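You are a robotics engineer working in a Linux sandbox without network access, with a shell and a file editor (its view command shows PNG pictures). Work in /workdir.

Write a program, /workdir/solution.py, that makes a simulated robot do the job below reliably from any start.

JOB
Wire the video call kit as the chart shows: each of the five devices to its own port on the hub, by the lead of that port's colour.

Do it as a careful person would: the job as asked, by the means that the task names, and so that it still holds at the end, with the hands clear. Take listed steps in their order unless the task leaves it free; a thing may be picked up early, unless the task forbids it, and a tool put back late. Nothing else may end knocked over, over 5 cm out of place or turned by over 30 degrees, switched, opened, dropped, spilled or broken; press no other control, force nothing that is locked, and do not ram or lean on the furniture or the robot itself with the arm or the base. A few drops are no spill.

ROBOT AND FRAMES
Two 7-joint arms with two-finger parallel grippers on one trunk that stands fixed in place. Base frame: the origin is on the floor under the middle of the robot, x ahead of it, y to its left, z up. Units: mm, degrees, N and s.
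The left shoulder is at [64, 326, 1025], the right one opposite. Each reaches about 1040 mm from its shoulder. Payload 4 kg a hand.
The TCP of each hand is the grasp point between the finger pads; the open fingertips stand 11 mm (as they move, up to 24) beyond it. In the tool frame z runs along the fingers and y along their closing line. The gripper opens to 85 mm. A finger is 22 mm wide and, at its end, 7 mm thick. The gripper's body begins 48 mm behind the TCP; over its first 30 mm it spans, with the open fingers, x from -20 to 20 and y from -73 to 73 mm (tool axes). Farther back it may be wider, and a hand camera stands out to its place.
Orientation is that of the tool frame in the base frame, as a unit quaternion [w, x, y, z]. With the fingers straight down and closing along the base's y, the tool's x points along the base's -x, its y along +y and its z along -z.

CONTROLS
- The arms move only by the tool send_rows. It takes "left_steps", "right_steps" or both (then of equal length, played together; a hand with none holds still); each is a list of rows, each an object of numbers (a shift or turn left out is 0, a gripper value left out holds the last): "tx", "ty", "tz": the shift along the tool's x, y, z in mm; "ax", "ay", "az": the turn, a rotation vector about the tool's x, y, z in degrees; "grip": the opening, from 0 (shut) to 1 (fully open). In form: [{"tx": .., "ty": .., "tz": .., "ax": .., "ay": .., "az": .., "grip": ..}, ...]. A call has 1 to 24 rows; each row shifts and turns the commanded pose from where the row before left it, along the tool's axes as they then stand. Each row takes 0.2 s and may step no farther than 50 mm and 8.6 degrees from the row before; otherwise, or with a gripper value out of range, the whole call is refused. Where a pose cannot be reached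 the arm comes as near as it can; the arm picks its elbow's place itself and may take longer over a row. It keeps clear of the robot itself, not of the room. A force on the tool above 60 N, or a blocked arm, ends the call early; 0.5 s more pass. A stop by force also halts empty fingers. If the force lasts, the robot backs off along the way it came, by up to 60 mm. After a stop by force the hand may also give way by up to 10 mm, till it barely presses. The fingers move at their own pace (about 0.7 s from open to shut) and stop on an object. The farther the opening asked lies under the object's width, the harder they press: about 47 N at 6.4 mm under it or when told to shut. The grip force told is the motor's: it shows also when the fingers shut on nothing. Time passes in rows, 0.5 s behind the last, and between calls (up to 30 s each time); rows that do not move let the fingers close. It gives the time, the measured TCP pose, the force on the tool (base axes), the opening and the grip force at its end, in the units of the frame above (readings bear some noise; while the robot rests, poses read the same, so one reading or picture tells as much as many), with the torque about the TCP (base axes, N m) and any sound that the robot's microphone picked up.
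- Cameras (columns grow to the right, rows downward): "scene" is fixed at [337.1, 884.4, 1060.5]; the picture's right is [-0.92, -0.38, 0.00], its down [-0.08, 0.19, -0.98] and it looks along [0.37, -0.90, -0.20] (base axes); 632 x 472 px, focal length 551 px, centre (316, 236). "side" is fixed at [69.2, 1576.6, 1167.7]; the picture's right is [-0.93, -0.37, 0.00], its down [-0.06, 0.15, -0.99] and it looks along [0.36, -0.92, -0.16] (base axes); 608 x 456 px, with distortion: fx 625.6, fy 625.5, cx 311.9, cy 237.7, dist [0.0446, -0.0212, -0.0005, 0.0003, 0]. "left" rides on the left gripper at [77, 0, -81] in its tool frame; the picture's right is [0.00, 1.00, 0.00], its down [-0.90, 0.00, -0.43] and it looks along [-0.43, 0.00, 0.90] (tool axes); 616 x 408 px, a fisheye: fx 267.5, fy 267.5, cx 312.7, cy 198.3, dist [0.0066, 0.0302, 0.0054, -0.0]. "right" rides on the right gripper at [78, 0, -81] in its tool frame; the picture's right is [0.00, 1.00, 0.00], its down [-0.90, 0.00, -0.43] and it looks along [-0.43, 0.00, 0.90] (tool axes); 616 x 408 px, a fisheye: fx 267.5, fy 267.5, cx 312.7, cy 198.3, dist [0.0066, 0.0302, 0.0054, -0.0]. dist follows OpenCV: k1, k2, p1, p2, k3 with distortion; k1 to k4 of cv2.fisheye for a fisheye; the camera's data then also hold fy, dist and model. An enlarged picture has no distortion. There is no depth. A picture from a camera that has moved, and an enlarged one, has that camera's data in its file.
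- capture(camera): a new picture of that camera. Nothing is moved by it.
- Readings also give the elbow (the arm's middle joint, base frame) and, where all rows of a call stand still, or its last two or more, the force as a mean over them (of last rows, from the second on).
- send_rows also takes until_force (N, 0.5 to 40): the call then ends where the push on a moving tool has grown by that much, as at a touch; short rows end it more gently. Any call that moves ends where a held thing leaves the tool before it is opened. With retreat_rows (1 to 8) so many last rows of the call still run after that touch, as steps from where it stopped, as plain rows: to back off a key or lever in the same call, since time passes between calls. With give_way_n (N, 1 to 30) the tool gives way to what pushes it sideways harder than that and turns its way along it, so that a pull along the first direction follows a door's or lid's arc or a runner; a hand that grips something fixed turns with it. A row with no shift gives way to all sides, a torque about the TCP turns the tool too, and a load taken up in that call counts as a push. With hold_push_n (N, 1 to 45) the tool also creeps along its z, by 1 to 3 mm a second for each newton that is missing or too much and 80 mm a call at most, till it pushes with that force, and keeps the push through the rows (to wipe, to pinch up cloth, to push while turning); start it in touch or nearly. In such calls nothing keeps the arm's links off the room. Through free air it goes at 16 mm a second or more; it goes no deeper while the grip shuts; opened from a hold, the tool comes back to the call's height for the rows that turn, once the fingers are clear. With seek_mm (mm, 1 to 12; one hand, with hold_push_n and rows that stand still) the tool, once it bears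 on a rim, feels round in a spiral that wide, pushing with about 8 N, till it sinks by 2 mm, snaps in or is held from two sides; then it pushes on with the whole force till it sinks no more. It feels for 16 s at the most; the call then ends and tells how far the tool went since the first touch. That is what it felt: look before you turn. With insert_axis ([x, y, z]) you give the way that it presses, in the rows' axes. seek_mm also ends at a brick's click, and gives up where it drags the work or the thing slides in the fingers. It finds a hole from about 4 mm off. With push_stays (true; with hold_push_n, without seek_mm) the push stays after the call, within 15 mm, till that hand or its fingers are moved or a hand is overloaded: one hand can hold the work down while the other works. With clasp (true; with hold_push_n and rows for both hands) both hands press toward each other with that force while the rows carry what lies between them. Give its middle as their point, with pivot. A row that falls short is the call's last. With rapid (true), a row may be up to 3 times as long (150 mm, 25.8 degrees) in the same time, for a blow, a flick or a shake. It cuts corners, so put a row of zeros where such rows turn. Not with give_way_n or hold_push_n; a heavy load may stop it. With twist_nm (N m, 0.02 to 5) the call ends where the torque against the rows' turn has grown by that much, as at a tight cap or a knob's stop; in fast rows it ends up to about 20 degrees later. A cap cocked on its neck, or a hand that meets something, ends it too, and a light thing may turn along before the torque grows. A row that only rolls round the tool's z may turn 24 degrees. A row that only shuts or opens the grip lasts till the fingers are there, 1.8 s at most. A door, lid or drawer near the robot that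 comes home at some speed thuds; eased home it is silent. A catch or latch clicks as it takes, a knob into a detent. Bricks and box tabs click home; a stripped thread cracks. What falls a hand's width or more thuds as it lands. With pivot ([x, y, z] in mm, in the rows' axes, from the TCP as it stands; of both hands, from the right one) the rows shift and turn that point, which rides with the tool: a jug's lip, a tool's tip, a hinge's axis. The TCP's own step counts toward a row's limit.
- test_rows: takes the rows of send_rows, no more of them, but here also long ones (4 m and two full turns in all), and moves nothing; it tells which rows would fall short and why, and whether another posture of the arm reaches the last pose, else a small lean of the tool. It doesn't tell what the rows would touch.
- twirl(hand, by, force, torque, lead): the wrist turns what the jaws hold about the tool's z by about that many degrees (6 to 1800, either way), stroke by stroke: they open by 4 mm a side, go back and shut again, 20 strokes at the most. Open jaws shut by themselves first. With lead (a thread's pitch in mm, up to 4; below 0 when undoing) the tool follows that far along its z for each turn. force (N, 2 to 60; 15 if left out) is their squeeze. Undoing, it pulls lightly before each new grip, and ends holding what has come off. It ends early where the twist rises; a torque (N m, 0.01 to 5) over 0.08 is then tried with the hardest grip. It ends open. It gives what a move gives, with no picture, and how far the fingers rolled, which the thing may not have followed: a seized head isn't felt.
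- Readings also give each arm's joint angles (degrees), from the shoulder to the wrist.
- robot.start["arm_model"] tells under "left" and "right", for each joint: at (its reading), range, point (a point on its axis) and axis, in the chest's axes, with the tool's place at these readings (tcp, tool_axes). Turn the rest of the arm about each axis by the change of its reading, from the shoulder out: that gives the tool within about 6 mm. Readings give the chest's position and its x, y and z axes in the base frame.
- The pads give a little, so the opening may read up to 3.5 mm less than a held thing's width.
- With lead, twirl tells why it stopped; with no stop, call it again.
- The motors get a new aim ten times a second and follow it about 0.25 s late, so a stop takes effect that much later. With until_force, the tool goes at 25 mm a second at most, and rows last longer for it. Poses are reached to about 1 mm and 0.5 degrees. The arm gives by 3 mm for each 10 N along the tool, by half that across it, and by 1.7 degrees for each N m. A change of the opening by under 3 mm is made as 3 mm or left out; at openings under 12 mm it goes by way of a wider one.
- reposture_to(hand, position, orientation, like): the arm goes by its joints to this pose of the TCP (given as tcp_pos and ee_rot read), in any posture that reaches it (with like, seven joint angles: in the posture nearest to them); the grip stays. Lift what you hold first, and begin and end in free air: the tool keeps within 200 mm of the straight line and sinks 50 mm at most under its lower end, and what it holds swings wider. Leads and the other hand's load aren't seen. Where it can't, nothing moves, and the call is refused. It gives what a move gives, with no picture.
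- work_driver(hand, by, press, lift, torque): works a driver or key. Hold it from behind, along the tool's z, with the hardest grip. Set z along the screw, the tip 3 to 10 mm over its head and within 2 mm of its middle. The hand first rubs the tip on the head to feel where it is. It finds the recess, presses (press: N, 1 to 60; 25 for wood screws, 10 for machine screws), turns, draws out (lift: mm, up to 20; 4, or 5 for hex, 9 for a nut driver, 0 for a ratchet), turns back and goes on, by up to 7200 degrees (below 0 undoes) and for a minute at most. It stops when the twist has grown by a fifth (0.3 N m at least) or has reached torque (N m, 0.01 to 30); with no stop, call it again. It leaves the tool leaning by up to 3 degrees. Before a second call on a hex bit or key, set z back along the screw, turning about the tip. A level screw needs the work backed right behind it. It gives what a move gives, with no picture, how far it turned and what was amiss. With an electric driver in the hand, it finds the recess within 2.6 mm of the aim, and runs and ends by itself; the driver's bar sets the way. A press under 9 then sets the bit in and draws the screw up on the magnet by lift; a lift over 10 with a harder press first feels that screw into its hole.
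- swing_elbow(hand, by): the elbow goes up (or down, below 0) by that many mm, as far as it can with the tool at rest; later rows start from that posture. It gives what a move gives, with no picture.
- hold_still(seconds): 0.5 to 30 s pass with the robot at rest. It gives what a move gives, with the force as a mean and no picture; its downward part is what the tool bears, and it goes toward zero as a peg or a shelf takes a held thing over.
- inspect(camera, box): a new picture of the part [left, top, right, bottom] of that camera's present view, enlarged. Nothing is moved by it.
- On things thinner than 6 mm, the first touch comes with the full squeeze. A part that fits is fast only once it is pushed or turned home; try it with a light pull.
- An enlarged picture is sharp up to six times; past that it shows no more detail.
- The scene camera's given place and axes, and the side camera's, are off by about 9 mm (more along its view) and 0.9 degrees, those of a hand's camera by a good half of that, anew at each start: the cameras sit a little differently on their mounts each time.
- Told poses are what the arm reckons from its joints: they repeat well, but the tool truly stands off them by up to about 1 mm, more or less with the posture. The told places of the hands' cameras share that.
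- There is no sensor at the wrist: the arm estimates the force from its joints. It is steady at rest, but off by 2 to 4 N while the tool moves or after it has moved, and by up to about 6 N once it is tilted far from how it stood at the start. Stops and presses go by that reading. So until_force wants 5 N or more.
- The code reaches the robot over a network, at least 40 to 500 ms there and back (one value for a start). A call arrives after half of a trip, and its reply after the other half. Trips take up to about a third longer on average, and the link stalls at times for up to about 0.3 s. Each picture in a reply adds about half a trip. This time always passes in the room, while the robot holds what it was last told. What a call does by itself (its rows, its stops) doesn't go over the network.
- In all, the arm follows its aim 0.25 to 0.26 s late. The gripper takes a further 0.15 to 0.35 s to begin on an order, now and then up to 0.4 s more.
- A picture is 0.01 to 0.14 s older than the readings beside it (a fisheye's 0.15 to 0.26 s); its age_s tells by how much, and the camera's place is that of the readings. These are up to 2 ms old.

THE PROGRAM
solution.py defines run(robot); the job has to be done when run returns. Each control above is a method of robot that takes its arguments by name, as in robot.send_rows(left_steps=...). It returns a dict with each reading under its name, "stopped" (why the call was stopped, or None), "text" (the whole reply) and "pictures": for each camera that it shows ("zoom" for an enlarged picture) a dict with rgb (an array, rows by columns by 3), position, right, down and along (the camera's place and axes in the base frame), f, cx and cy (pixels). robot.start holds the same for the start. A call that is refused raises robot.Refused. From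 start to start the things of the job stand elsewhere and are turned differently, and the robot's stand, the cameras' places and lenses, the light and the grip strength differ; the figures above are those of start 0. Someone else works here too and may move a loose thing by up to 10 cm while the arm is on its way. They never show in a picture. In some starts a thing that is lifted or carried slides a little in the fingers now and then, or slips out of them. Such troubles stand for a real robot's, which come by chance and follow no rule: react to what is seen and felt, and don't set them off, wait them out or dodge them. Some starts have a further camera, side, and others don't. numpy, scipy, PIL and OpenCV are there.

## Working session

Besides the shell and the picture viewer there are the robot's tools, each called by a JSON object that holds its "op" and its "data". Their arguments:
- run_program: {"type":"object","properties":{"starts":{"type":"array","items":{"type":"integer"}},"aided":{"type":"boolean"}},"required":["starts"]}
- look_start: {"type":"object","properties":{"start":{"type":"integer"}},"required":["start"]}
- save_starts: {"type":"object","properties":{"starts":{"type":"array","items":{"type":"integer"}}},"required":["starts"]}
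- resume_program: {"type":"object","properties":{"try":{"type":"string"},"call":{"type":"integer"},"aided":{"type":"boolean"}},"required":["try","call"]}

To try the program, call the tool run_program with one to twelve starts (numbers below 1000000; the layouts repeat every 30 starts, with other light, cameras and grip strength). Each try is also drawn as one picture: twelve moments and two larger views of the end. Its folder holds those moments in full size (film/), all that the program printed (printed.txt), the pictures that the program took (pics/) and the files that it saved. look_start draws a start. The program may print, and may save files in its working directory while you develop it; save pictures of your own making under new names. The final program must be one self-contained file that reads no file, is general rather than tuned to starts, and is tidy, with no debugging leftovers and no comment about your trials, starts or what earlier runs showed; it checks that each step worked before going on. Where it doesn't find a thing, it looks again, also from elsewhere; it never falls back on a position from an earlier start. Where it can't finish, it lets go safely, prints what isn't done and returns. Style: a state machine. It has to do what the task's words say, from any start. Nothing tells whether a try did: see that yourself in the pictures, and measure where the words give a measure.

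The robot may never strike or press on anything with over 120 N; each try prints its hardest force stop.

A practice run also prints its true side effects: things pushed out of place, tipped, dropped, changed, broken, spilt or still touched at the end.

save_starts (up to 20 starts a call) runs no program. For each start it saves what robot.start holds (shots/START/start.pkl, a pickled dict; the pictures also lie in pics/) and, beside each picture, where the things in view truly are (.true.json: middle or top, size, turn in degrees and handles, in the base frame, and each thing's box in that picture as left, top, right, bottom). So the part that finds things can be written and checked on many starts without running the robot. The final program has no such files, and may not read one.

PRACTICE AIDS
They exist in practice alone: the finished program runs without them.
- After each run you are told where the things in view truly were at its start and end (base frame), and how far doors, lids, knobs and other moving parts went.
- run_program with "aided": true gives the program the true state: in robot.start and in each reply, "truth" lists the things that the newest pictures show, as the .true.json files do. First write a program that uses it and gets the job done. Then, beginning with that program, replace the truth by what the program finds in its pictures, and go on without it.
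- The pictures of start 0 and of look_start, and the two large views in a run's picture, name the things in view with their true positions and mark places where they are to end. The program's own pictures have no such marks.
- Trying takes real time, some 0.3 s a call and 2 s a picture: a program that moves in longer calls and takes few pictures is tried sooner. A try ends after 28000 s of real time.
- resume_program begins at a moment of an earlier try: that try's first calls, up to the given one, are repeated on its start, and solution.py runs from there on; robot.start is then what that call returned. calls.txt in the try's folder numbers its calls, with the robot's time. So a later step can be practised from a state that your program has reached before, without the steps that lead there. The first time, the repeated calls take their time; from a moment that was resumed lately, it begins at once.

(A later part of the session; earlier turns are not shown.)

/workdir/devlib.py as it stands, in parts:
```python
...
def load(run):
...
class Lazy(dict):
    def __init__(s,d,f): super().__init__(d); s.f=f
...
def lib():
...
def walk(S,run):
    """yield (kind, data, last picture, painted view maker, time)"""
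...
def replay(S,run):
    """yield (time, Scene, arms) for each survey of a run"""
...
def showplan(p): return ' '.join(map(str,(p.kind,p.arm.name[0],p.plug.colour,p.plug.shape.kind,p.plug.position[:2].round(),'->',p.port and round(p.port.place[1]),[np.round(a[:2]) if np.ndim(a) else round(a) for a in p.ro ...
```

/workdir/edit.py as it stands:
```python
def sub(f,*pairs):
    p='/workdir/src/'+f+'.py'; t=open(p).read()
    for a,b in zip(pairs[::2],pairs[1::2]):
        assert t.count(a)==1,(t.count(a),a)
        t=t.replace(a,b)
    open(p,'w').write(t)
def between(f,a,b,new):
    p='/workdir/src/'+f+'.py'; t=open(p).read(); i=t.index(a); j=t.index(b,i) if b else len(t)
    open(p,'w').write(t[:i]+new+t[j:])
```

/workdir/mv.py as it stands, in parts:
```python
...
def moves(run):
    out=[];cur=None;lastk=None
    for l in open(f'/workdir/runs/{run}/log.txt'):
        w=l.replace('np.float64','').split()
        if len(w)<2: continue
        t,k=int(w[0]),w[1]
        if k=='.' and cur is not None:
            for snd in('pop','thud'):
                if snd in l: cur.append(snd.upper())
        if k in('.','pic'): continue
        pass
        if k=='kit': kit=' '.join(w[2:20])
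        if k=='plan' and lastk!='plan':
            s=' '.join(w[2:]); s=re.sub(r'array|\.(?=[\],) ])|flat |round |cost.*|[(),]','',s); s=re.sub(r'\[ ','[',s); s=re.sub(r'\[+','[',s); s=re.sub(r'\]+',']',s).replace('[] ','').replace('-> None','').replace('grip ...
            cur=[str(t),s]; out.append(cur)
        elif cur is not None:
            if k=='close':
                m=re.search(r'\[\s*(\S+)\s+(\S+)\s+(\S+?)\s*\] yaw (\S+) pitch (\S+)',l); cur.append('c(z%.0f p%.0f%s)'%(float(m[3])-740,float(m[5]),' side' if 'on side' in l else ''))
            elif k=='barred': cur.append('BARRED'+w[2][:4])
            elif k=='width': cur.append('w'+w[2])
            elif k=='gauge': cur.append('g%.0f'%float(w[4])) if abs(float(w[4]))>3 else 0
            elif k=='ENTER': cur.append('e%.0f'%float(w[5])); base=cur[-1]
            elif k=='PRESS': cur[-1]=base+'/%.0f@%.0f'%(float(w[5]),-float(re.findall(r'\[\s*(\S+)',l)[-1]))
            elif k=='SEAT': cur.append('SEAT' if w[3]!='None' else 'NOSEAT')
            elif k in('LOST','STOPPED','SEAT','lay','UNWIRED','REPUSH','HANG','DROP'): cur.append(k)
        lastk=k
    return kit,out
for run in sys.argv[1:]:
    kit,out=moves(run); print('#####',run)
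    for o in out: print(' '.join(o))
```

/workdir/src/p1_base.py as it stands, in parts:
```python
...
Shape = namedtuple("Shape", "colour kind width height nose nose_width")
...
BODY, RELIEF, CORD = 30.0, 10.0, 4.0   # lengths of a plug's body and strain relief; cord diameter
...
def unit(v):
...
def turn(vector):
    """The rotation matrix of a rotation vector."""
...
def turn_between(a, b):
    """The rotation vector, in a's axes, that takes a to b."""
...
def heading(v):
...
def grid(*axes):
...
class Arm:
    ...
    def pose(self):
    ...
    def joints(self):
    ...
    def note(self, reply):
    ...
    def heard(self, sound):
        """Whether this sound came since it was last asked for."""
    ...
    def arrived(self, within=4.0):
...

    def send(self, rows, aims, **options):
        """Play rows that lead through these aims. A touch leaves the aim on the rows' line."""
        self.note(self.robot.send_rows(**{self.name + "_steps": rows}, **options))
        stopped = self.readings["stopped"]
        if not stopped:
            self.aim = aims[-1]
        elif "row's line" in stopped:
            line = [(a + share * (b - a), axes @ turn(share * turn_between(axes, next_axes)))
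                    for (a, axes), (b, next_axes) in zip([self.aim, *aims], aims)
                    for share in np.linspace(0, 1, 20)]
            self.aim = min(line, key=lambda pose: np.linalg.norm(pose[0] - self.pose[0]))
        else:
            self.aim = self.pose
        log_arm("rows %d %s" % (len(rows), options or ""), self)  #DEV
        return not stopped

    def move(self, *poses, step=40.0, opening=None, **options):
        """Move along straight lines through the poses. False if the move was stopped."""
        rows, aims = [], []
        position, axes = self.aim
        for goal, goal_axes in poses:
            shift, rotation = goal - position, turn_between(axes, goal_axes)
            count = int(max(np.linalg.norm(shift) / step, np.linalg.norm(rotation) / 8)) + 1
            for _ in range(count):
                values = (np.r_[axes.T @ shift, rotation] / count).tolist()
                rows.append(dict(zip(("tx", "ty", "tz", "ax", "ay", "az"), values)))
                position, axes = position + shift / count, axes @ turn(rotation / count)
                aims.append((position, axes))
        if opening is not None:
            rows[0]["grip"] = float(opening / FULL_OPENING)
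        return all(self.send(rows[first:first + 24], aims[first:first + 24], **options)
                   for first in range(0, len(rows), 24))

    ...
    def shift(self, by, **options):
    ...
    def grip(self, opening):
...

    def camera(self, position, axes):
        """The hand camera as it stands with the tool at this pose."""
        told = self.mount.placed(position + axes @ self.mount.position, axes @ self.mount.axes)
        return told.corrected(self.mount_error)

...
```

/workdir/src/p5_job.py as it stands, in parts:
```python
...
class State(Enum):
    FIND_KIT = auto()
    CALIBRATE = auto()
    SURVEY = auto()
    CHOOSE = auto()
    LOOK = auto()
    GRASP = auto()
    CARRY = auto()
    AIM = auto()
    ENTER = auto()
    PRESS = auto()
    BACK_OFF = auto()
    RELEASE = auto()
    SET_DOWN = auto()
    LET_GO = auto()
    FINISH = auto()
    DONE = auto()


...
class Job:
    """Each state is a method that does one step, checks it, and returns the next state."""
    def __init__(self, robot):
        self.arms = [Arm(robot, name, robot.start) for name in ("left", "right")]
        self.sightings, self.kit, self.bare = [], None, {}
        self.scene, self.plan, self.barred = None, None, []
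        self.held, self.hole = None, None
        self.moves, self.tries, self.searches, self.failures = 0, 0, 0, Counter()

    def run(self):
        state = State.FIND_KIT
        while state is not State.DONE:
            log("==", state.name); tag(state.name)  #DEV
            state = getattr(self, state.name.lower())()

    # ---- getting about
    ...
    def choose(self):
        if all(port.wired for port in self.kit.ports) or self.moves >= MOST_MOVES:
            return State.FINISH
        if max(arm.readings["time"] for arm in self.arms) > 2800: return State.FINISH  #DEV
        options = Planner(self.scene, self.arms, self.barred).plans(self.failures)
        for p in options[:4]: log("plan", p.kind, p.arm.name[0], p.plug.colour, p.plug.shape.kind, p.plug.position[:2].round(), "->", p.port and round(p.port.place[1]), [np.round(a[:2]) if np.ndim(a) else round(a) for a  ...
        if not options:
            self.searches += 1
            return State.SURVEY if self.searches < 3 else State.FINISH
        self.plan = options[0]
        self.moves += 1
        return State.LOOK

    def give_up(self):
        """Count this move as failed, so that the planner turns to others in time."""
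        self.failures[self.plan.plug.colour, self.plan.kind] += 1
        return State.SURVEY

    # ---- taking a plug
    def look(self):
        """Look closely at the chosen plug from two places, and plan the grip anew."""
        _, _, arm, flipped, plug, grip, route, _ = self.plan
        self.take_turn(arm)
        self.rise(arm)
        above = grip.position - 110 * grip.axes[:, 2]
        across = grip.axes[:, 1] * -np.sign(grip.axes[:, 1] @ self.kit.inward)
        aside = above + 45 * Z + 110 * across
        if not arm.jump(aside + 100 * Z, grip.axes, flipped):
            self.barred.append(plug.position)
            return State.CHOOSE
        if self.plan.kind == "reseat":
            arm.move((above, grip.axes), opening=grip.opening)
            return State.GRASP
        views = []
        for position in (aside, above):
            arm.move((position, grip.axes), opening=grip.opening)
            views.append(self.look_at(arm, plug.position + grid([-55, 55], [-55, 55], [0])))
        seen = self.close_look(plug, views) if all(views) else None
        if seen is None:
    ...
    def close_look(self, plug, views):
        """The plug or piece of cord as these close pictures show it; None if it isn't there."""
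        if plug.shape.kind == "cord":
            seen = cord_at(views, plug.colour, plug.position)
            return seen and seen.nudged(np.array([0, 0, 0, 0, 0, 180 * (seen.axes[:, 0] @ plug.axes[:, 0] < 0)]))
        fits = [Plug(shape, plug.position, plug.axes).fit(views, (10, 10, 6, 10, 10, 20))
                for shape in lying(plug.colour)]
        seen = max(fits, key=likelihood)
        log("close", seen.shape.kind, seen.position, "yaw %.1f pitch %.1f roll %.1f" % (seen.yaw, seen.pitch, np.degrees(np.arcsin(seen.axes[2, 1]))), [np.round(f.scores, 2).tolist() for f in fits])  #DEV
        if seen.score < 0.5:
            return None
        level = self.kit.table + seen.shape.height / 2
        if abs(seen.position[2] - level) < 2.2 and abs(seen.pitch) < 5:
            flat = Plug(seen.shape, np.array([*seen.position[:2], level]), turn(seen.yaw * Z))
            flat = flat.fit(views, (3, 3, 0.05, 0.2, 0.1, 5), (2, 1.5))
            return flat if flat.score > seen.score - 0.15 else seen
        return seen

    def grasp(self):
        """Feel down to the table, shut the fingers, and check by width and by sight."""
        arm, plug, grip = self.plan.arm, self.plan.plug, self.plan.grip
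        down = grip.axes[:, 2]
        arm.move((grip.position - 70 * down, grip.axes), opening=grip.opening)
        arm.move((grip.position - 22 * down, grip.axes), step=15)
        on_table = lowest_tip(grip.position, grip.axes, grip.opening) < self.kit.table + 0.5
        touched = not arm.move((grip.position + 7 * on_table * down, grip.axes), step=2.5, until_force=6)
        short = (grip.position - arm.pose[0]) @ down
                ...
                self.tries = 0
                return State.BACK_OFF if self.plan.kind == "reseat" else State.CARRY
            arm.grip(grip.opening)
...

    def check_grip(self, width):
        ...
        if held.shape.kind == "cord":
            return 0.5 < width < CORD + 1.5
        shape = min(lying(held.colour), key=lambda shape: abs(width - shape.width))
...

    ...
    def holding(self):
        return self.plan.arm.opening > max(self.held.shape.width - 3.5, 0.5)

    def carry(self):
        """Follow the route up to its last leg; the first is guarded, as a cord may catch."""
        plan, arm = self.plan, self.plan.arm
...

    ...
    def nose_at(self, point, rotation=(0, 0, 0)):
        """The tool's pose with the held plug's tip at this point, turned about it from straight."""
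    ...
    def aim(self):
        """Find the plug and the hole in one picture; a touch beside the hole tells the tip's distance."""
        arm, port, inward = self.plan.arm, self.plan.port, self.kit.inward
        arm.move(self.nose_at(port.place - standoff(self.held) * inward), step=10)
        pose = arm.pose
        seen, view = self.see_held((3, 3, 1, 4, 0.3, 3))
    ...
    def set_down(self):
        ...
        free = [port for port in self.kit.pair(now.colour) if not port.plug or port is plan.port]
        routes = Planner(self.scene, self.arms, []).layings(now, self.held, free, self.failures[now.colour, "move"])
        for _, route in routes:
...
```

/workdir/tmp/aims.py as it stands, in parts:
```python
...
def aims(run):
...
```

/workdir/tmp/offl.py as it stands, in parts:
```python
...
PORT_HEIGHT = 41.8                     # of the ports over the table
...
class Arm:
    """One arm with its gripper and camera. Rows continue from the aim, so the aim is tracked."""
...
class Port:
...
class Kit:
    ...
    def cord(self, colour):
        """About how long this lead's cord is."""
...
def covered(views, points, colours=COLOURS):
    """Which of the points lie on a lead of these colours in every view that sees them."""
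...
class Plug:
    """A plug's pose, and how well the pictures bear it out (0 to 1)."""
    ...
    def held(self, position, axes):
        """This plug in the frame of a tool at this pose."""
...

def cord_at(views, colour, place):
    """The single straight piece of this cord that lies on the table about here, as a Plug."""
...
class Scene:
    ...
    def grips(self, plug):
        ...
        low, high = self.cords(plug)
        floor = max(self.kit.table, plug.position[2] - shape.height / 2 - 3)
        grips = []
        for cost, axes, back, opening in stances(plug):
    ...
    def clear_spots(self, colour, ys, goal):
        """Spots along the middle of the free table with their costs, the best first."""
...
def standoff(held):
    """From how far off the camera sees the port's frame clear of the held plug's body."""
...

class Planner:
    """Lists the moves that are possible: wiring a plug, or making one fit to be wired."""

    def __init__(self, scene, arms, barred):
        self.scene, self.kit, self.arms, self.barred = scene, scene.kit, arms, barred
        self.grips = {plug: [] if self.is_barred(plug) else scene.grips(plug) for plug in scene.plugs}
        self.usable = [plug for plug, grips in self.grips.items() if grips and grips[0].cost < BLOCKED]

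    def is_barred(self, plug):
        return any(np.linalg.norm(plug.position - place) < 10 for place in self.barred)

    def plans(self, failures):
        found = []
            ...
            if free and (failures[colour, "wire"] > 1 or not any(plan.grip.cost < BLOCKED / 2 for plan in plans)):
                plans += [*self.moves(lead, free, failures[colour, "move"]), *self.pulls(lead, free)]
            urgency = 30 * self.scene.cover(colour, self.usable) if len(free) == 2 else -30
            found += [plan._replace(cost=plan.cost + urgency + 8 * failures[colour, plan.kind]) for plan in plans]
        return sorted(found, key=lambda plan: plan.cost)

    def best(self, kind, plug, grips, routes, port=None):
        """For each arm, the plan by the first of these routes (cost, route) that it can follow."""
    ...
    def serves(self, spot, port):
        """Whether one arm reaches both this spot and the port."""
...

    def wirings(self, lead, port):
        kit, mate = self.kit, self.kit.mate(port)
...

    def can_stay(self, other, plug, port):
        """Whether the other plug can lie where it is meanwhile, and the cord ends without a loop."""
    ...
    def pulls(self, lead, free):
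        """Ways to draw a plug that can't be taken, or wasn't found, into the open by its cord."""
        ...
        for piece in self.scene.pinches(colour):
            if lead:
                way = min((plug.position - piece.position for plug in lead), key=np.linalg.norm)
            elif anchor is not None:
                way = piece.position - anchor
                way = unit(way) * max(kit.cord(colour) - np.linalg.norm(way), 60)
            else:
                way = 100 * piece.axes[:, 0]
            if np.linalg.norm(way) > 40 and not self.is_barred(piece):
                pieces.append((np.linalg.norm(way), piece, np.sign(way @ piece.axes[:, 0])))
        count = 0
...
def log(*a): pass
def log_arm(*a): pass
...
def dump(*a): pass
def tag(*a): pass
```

View /workdir/tmp/m.png

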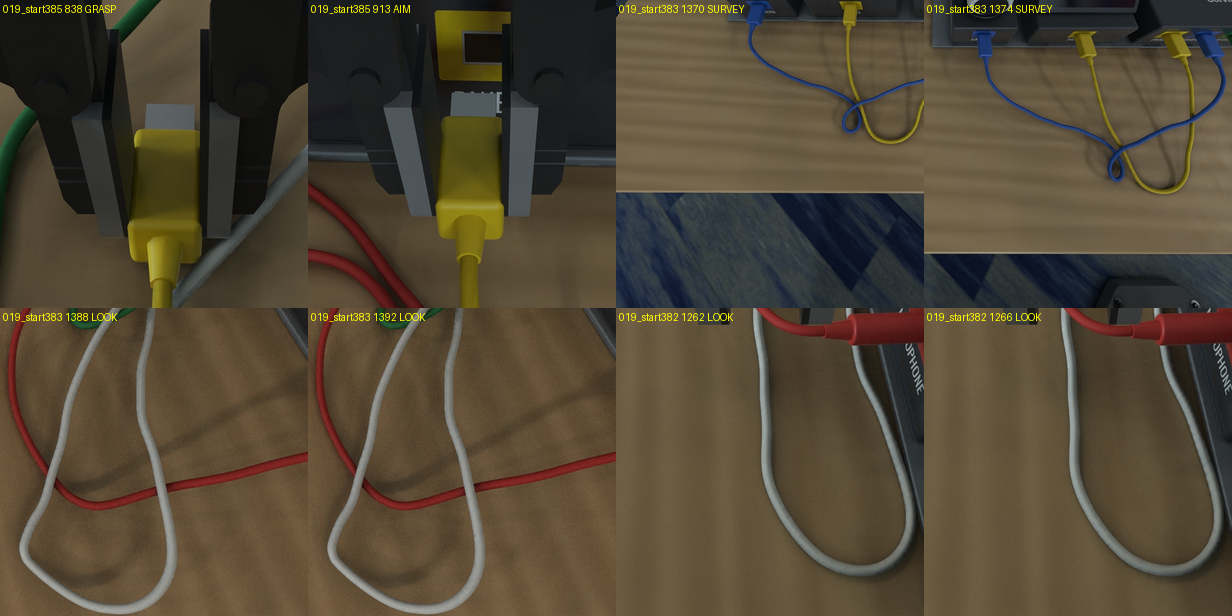

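```bash
cd /workdir && ./py - <<'EOF'
from edit import *
between('p1_base','    def send(self','    def move(self','''    def send(self, rows, aims, **options):
        """Play rows that lead through these aims. False if they were stopped or fell short.

        A touch leaves the aim on the rows' line; any other stop leaves it where the tool is.
        """
        self.note(self.robot.send_rows(**{self.name + "_steps": rows}, **options))
        stopped = "out of reach" if "out of reach" in self.readings["text"] else self.readings["stopped"]
        if not stopped:
            self.aim = aims[-1]
        elif "row's line" in stopped:
            line = [(a + share * (b - a), axes @ turn(share * turn_between(axes, next_axes)))
                    for (a, axes), (b, next_axes) in zip([self.aim, *aims], aims)
                    for share in np.linspace(0, 1, 20)]
            self.aim = min(line, key=lambda pose: np.linalg.norm(pose[0] - self.pose[0]))
        else:
            self.aim = self.pose
        log_arm("rows %d %s" % (len(rows), options or ""), self)  #DEV
        if stopped == "out of reach": log("SHORT", [l for l in self.readings["text"].splitlines() if "out of reach" in l])  #DEV
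        return not stopped

''')
sub('p1_base','''    def camera(self, position, axes):''','''    def ease_shoulder(self):
        """Lower the elbow a little if the upper arm has rolled nearly to its stop."""
        if abs(self.joints[2]) > self.limits[2, 1] - 3:
            self.note(self.robot.swing_elbow(hand=self.name, by=-15))
            self.aim = self.pose
            log_arm("swing", self)  #DEV

    def camera(self, position, axes):''')
between('p3_vision','def cord_at(',None,'''def cord_at(views, colour, place, heights=(0,)):
    """The single straight piece of this cord about here, at these heights over the place, as a Plug."""
    points = grid(np.arange(-14, 15), np.arange(-14, 15), heights)
    points = place + points[np.linalg.norm(points[:, :2], axis=1) < 14]
    points = points[covered(views, points, [colour])]
    if len(points) < 45:
        return None
    _, spread, directions = np.linalg.svd((points - points.mean(0))[:, :2] / np.sqrt(len(points)), False)
    if spread[0] < 6 or spread[1] > 2:
        return None
    return Plug(Shape(colour, "cord", CORD, CORD, 0, 0), points.mean(0), turn(heading(directions[0]) * Z))


def cord_over(views, colour, place):
    """The piece of this cord nearest to a place on the table, though it may be raised off it."""
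    points = place + grid(np.arange(-24, 25, 2), np.arange(-24, 25, 2), np.arange(0, 46, 2))
    points = points[covered(views, points, [colour])]
    if not len(points):
        return None
    nearest = points[np.argmin(np.linalg.norm((points - place) * [1, 1, 0.4], axis=1))]
    piece = cord_at(views, colour, nearest, np.arange(-16, 27, 2))
    if piece and piece.position[2] < place[2] + 4:
        return cord_at(views, colour, np.array([*piece.position[:2], place[2]])) or piece
    return piece
''')
sub('p4_plan',
"""        floor = max(self.kit.table, plug.position[2] - shape.height / 2 - 3)
""","""        floor = max(self.kit.table, plug.position[2] - shape.height / 2 - (6 if shape.kind == "cord" else 3))
        low = low[low[:, 2] > floor - 8]
""",
"""    def __init__(self, scene, arms, barred):
        self.scene, self.kit, self.arms, self.barred = scene, scene.kit, arms, barred
        self.grips = {plug: [] if self.is_barred(plug) else scene.grips(plug) for plug in scene.plugs}
""","""    def __init__(self, scene, arms, barred=(), tried=()):
        self.scene, self.kit, self.arms, self.barred, self.tried = scene, scene.kit, arms, barred, tried
        self.grips = {plug: [] if count_near(plug, barred) else scene.grips(plug) for plug in scene.plugs}
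""",
"""    def is_barred(self, plug):
        return any(np.linalg.norm(plug.position - place) < 10 for place in self.barred)

""","",
"""class Planner:
""",'''def count_near(plug, others):
    return sum(other.colour == plug.colour and np.linalg.norm(other.position - plug.position) < 12
               for other in others)


class Planner:
''',
"""                plans += [*self.moves(lead, free, failures[colour, "move"]), *self.pulls(lead, free)]
""","""                plans += self.moves(lead, free, failures[colour, "move"])
                if lead or len(free) == 2:
                    plans += self.pulls(lead, free)
                if len(free) == 1:
                    mate = self.kit.mate(free[0])
                    plans += self.replugs(mate, [(cost + 45, route) for cost, route in self.relays(mate)])
""",
"""            found += [plan._replace(cost=plan.cost + urgency + 8 * failures[colour, plan.kind]) for plan in plans]
""","""            for plan in plans:
                setbacks = failures[colour, plan.kind] + count_near(plan.plug, self.tried)
                found.append(plan._replace(cost=plan.cost + urgency + 8 * setbacks))
""",
"""            if np.linalg.norm(way) > 40 and not self.is_barred(piece):
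""","""            if np.linalg.norm(way) > 40 and not count_near(piece, [*self.barred, *self.tried]):
""",
"""            if lead:
                way = min((plug.position - piece.position for plug in lead), key=np.linalg.norm)
            elif anchor is not None:
                way = piece.position - anchor
                way = unit(way) * max(kit.cord(colour) - np.linalg.norm(way), 60)
            else:
                way = 100 * piece.axes[:, 0]
""","""            way = min((plug.position - piece.position for plug in lead), key=np.linalg.norm,
                      default=100 * piece.axes[:, 0])
""")
between('p4_plan','    def wirings(self','    def can_stay(','''    def relays(self, port):
        """Routes to this port that first lay the lead's other plug on a clear spot, with their costs."""
        mate = self.kit.mate(port)
        here, there = port.place[1], mate.place[1]
        ys = here + np.sign(there - here) * np.arange(60, self.kit.cord(port.colour) - 100, 25)
        return [(cost + 10, partial(to_port, self.kit, port, spot))
                for cost, spot in self.scene.clear_spots(port.colour, ys, there) if self.serves(spot, mate)][:12]

    def replugs(self, port, routes):
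        """Ways to draw the plug out of this port and put it in again."""
        grips = [] if count_near(port.plug, self.barred) else self.scene.grips(port.plug)
        return self.best("replug", port.plug, grips, routes, port)

    def wirings(self, lead, port):
        direct = partial(to_port, self.kit, port, None)
        if port.plug:
            yield from self.replugs(port, [(-30, direct)])
            return
        anchored = self.kit.mate(port).plug is not None
        relays = [] if anchored else self.relays(port)
        for plug in lead:
            if plug.shape.kind != "on side":
                routes = [(0, direct)] if anchored else [
                    (self.grips[other][0].cost, direct) for other in lead if self.can_stay(other, plug, port)]
                yield from self.best("wire", plug, self.grips[plug], routes + relays, port)

''')
sub('p5_job',
"    GRASP = auto()\n","    GRASP = auto()\n    UNPLUG = auto()\n",
"self.scene, self.plan, self.barred = None, None, []","self.scene, self.plan = None, None\n        self.barred, self.tried = [], []    # what can't be taken in this scene; what was ever tried",
"Planner(self.scene, self.arms, self.barred)","Planner(self.scene, self.arms, self.barred, self.tried)",
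"Planner(self.scene, self.arms, [])","Planner(self.scene, self.arms)",
"""        self.failures[self.plan.plug.colour, self.plan.kind] += 1
""","""        self.failures[self.plan.plug.colour, self.plan.kind] += 1
        self.tried.append(self.target)
""",
"""        self.plan = options[0]
""","""        self.plan, self.target = options[0], options[0].plug
""",
"self.held, self.hole = None, None","self.target, self.held, self.hole = None, None, None",
"""            self.barred.append(plug.position)
            return State.CHOOSE
        if self.plan.kind == "reseat":""","""            self.barred.append(plug)
            return State.CHOOSE
        if self.plan.kind == "replug":""",
"""            self.barred.append(plug.position)
""","""            self.barred.append(plug)
""",
"seen = cord_at(views, plug.colour, plug.position)","seen = cord_over(views, plug.colour, plug.position)\n            log('cord', seen and seen.position)  #DEV",
"""return State.BACK_OFF if self.plan.kind == "reseat" else State.CARRY""","""return State.UNPLUG if self.plan.kind == "replug" else State.CARRY""",
"return 0.5 < width < CORD + 1.5","return self.holding() and width < CORD + 1.5",
"max(self.held.shape.width - 3.5, 0.5)","max(self.held.shape.width - 4, 0.15)",
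'''    def carry(self):
''','''    def unplug(self):
        """Draw the held plug straight out of its port."""
        arm, port = self.plan.arm, self.plan.port
        arm.shift(-(self.held.shape.nose + 32) * self.kit.inward, step=3)
        if not arm.arrived(8):
            return State.RELEASE
        port.wired &= not arm.heard("pop")
        if not self.holding():
            arm.grip(40)
            return self.give_up()
        self.plan = self.plan._replace(grip=self.plan.grip._replace(position=arm.aim[0]))
        return State.CARRY

    def carry(self):
''',
"""        arm.move(self.nose_at(port.place - standoff(self.held) * inward), step=10)
""","""        arm.ease_shoulder()
        arm.move(self.nose_at(port.place - standoff(self.held) * inward), step=10)
""",
)
t=open('mv.py').read()
t=t.replace("'REPUSH','HANG','DROP'","'SHORT'").replace("            elif k=='barred'","            elif k=='cord': cur.append('cord'+(w[-1].strip(']') or w[-2]))\n            elif k=='barred'")
t=t.replace("    for o in out: print(' '.join(o))","""    for o in out:
        s=' '.join(o); s=re.sub(r' c\\(z([3-9]|1[01]) p-?[0-5]\\)| g[0-9]\\.[0-9](?= )|wire ','',s); s=re.sub(' +',' ',s)
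        if '-a' not in sys.argv and re.fullmatch(r'\\d+ [lr] [a-z]+ \\[[^]]*\\] -> -?\\d+( \\[[^]]*\\])?( g[0-9.]+)?( c\\([^)]*\\))? w[0-9.]+( g-?\\d)? e-?\\d+/\\S+ SEAT',s): w=s.split(); print(w[0]+w[2][0],end=' ')
        else: print('\\n ',s,end=' | ')
    print()""").replace("for run in sys.argv[1:]:","for run in [a for a in sys.argv[1:] if a[0]!='-']:").replace("print('#####',run)","print('#####',run,end=' ')")
open('mv.py','w').write(t)
EOF
grep -n "swing" src/p1_base.py | head; ./py mv.py 019_start385 019_start384; cat > tmp/t1.py <<'EOF'
from devlib import *
import time
S=lib()
for run,ts in (('019_start385',(962,1500)),('019_start383',(1380,))):
    for t,mk,arms in replay(S,run):
        if any(0<=x-t<14 for x in ts):
            t0=time.time(); sc=mk(); P=S.Planner(sc,arms).plans(S.Counter()); print(run,t,'%.1fs'%(time.time()-t0))
            for p in P[:5]: print('  ',showplan(p))
# close look at raised cord
for run,t0 in (('019_start383',1380),('019_start383',1424),('019_start382',1254),('019_start383',1132)):
    V=[]
    for k,d,last,view,t in walk(S,run):
        if k=='pic' and d['tag']=='LOOK' and t0<=t<t0+25: V.append(view())
    place={1380:[591,-74],1424:[590,-79],1254:[643,-187],1132:[578,-30]}[t0]+[742]
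    t1=time.time(); c=S.cord_over(V[:2],'white',np.array(place,float)); print(run,t0,len(V),c and (c.position,c.yaw),time.time()-t1)
EOF
./py tmp/t1.py
```

```text
303:            self.note(self.robot.swing_elbow(hand=self.name, by=-15))
305:            log_arm("swing", self)  #DEV
##### 019_start385 109g 202g 290w 431w 529b 623b 
  716 pull r yellow cord [533 -263] [599 -63] [0 1] 47] w2.8 | 812y 
  962 move l red [637 315] [619 140] 90 0] w11.5 | 
  1043 r red [637 137] -> -78 [559 -388] w12.0 g5 e7/14@17 POP NOSEAT | 1226r 1383r 
##### 019_start384 101g 192g 293y 
  419 pull l yellow cord [554 257] [579 132] [-0 -1] 46] w2.0 | 499y 
  591 r white [609 38] -> -335 [579 75] g14.0 BARRED42.2 | 599r 764r 869b 1028b 
  1132 r white [609 38] -> -335 [579 75] g23.8 BARRED34.3 | 
  1138 pull r white cord [641 -128] [559 -177] [0 1] 162] w0.5 | 1173w 1372w 
019_start385 961 1.2s
   replug l yellow flat [689. 218.] -> 218 [([619., 133.])] grip 0.1 cost 29.3
   move l red round [637. 315.] -> None [([619., 140.]), 90, 0] grip 4.1 cost 42.4
   replug r yellow flat [689. 218.] -> 218 [([619., 133.])] grip 8.1 cost 43.3
   pull l red cord [594. 232.] -> None [([559.,  32.]), ([0., 1.]), 93] grip 4.5 cost 47.2
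   pull l red cord [577. 227.] -> None [([559.,  27.]), ([0., 1.]), 107] grip 5.4 cost 49.6
019_start385 1498 0.6s
   replug l yellow flat [689. 218.] -> 218 [([619., 133.])] grip 0.1 cost 28.7
   replug r yellow flat [689. 218.] -> 218 [([619., 133.])] grip 8.1 cost 42.7
019_start383 1377 0.9s
   pull r white cord [591. -74.] -> None [([ 579., -174.]), ([0., 1.]), 166] grip 0.0 cost 39.9
   pull l white cord [591. -74.] -> None [([559., 101.]), ([0., 1.]), 166] grip 0.0 cost 44.1
   pull r white cord [ 518. -116.] -> None [([ 579., -166.]), ([0., 1.]), 239] grip 0.0 cost 44.9
   wire l white flat [657.  78.] -> -235 [([580., 175.])] grip 86.6 cost 103.4
   wire r white flat [657.  78.] -> -235 [([559., 100.])] grip 94.5 cost 107.9
019_start383 1380 2 (array([590.4, -73.8, 757.8]), np.float64(74.72380855963351)) 0.005832195281982422
019_start383 1424 2 (array([588.9, -78.9, 759.2]), np.float64(77.46476597643242)) 0.005729198455810547
019_start382 1254 2 (array([ 643.8, -187.6,  742. ]), np.float64(82.87595736726315)) 0.006075382232666016
019_start383 1132 2 (array([579.6, -31.6, 742. ]), np.float64(53.89377384024064)) 0.00590205192565918
```

```bash
cd /workdir && cat > mkresume.py <<'EOF'
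# mkresume.py RUN logtime [extra]: resume at the SURVEY that begins at/after this log time
from devlib import *
import base64,zlib,re
run,T=sys.argv[1],int(sys.argv[2])
L=open(f'runs/{run}/log.txt').read().splitlines()
i=next(i for i,l in enumerate(L) if '== SURVEY' in l and int(l.split()[0])>=T)
rt=float(re.search(r' t (\S+) J',next(l for l in L[i::-1] if ' J [' in l))[1])
npic=sum(' pic ' in l[:14] for l in L[:i])
calls=[l.split() for l in open(f'runs/{run}/calls.txt') if l[0].isdigit() or l.strip()[:1].isdigit()]
call=[c for c in calls if abs(float(c[1])-rt)<0.06 and c[3] in('send_rows','reposture_to')][-1]
D=load(run); err={}; wired=[False]*10; nxt=None
for k,d in D:
    if k=='kit': kit=d
    if k=='pic':
        if d['n']>=npic: nxt=True
        if d['tag']=='SURVEY': err[d['hand']]=d['error']
    if k=='scene':
        wired=d['wired']
        if nxt: break
st=pickle.load(open('shots/0/start.pkl','rb'))
st={k:v for k,v in st.items() if k in('arm_model','chest axes','chest position') or k.startswith(('left_','right_'))}|{'pictures':{n:{**st['pictures'][n],'rgb':np.zeros_like(st['pictures'][n]['rgb'])} for n in('left','right')}}
blob=base64.b85encode(zlib.compress(pickle.dumps((st,kit,err,wired)))).decode()
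open('src/x_resume.py','w').write('''

def restore(robot):
    import base64, zlib, types
    st, k, err, wired = _pickle.loads(zlib.decompress(base64.b85decode(%r)))
    job = Job(types.SimpleNamespace(start=st))
    now = robot.hold_still(seconds=0.5)
    for arm in job.arms:
        arm.robot = robot; arm.note(now); arm.aim = arm.pose; arm.mount_error = err[arm.name]
    kit = job.kit = object.__new__(Kit)
    kit.ports = [Port(c, p) for c, p in k["ports"]]; kit.axes = k["axes"]; kit.inward = kit.axes[:, 0]; kit.table = kit.ports[0].place[2] - PORT_HEIGHT
    for p, w in zip(kit.ports, wired): p.wired = w
    dump("kit", k); log("kit resumed")
    return job


def run(robot):
    restore(robot).run(State.SURVEY)
'''%blob)
print('call',call,'wired',wired)
EOF
./py - <<'EOF'
from edit import *
sub('p5_job',"""    def run(self):
        state = State.FIND_KIT
        while state is not State.DONE:
            log("==", state.name); tag(state.name)  #DEV
            state = getattr(self, state.name.lower())()
""","""    def run(self, state=State.FIND_KIT):
        while state is not State.DONE:
            log("==", state.name); tag(state.name)  #DEV
            state = getattr(self, state.name.lower())()
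""")
EOF
./py mkresume.py 019_start385 940; head -3 runs/019_start385/calls.txt
cat > src/x_film.py <<'EOF'


_send = Arm.send
def _filmed(self, rows, aims, **options):
    if _TAG[0] != "CARRY" or options or _FILM[0] <= 0:
        return _send(self, rows, aims, **options)
    ok = True
    for i in range(0, len(rows), 6):
        ok = ok and _send(self, rows[i:i + 6], aims[i:i + 6])
        _FILM[0] -= 1
        self.robot.capture(camera="right" if self.name == "left" else "left")
    return ok
_FILM = [9]
EOF
python3 build.py x_resume
```

```text
call ['380', '766.3', 's', 'send_rows'] wired [np.True_, False, np.True_, False, np.True_, np.True_, np.True_, False, np.True_, np.True_]
1 11.3 s reposture_to
2 27.1 s reposture_to
3 27.2 s inspect
solution.py 1706 lines
```

{"op": "resume_program", "data": {"try": "019_start385", "call": 380}}

```text
start 385: the program ran to its end; ended at 1352 s after 286 calls; force stops 0; side effects: none; picture: runs/022_start385/film.png
truly, at the start (base frame, mm): blue lead middle [635.0, 78.0, 742.0]; blue plug middle [607.0, 195.0, 745.0], turned 3.0 degrees; blue plug middle [651.0, 197.0, 745.0], turned 3.0 degrees; yellow lead middle [566.0, -315.0, 743.0]; yellow plug middle [526.0, -215.0, 747.0], turned 10.0 degrees; yellow plug middle [570.0, -208.0, 747.0], turned 10.0 degrees; green lead middle [564.0, -110.0, 743.0]; green plug middle [549.0, 2.0, 747.0], turned 1.0 degrees; green plug middle [593.0, 2.0, 747.0], turned 1.0 degrees; red lead middle [612.0, 237.0, 743.0]; red plug middle [636.0, 317.0, 746.0], turned 22.0 degrees; red plug middle [676.0, 333.0, 746.0], turned 22.0 degrees; white lead middle [638.0, -183.0, 742.0]; white plug middle [645.0, -21.0, 746.0], turned -19.0 degrees; white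 plug middle [686.0, -35.0, 746.0], turned -18.0 degrees
truly, at the end (base frame, mm): blue lead middle [587.0, 200.0, 755.0]; blue plug middle [689.0, 349.0, 782.0], turned -89.0 degrees; blue plug middle [689.0, 54.0, 782.0], turned -91.0 degrees; yellow lead middle [616.0, 129.0, 773.0]; yellow plug middle [691.0, 217.0, 782.0], turned 91.0 degrees; yellow plug middle [691.0, 98.0, 782.0], turned 89.0 degrees; green lead middle [593.0, -101.0, 761.0]; green plug middle [691.0, 9.0, 782.0], turned -89.0 degrees; green plug middle [691.0, -190.0, 782.0], turned -91.0 degrees; red lead middle [592.0, -177.0, 762.0]; red plug middle [692.0, -78.0, 782.0], turned -89.0 degrees; red plug middle [690.0, -309.0, 781.0], turned -89.0 degrees; white lead middle [593.0, -230.0, 762.0]; white plug middle [689.0, -435.0, 782.0], turned -91.0 degrees; white plug middle [689.0, -34.0, 782.0], turned -90.0 degrees
```

```bash
cd /workdir && python3 build.py && ./py mv.py -a 022_start385 && ./lg 022_start385 0 80 && grep -A4 "== UNPLUG" runs/022_start385/log.txt | sed 's/  */ /g' | cut -c1-170
```

```text
solution.py 1688 lines
##### 022_start385 
  742 replug l yellow [690 218] -> 218 [619 133] w16.0 POP e3/14@17 SEAT | 
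  844 l yellow [599 149] -> 98 c(z9 p0 side) | 
  852 move l yellow on side [599 148] [559 23] -30 -52] c(z11 p-1 side) w1.5 | 
  913 l yellow [624 209] -> 98 w16.0 e2/14@15 SEAT | 
  1006 pull l red cord [594 234] [559 34] [0 1] 92] cord743. w2.8 | 
  1099 r red [497 7] -> -78 [559 -388] g14.6 w12.0 e5/14@19 SEAT | 
  1245 pull r red cord [538 -271] [559 -371] [-0 -1] 61] cord743. w2.5 | 
  1308 r red [593 -349] -> -310 w11.2 g4 e8/24@2 SEAT | 
 751 == UNPLUG
 756 . rows 15 l [638.6 218.1 800.1] err [-0. 0.1 1.3] 0.3 F [0.5 0. 1.1] w 16.0 t 808.1 J [-14 55 -48 91 62 47 121] ['heard: pop']
 756 == CARRY
 776 . rows 24 {'until_force': 16} l [ 625.4 217.8 1117.3] err [-0.6 -0.2 1.1] 0.0 F [0.1 2.2 1.3] w 16.0 t 821.5 J [-22 12 -49 112 86 27 88] 
 782 . rows 5 {'until_force': 16} l [ 628.3 218.2 1184.8] err [-0.8 0.2 0.9] 0.3 F [ 0.1 2.1 -0.3] w 16.0 t 824.8 J [-22 7 -48 115 109 27 65] 
```

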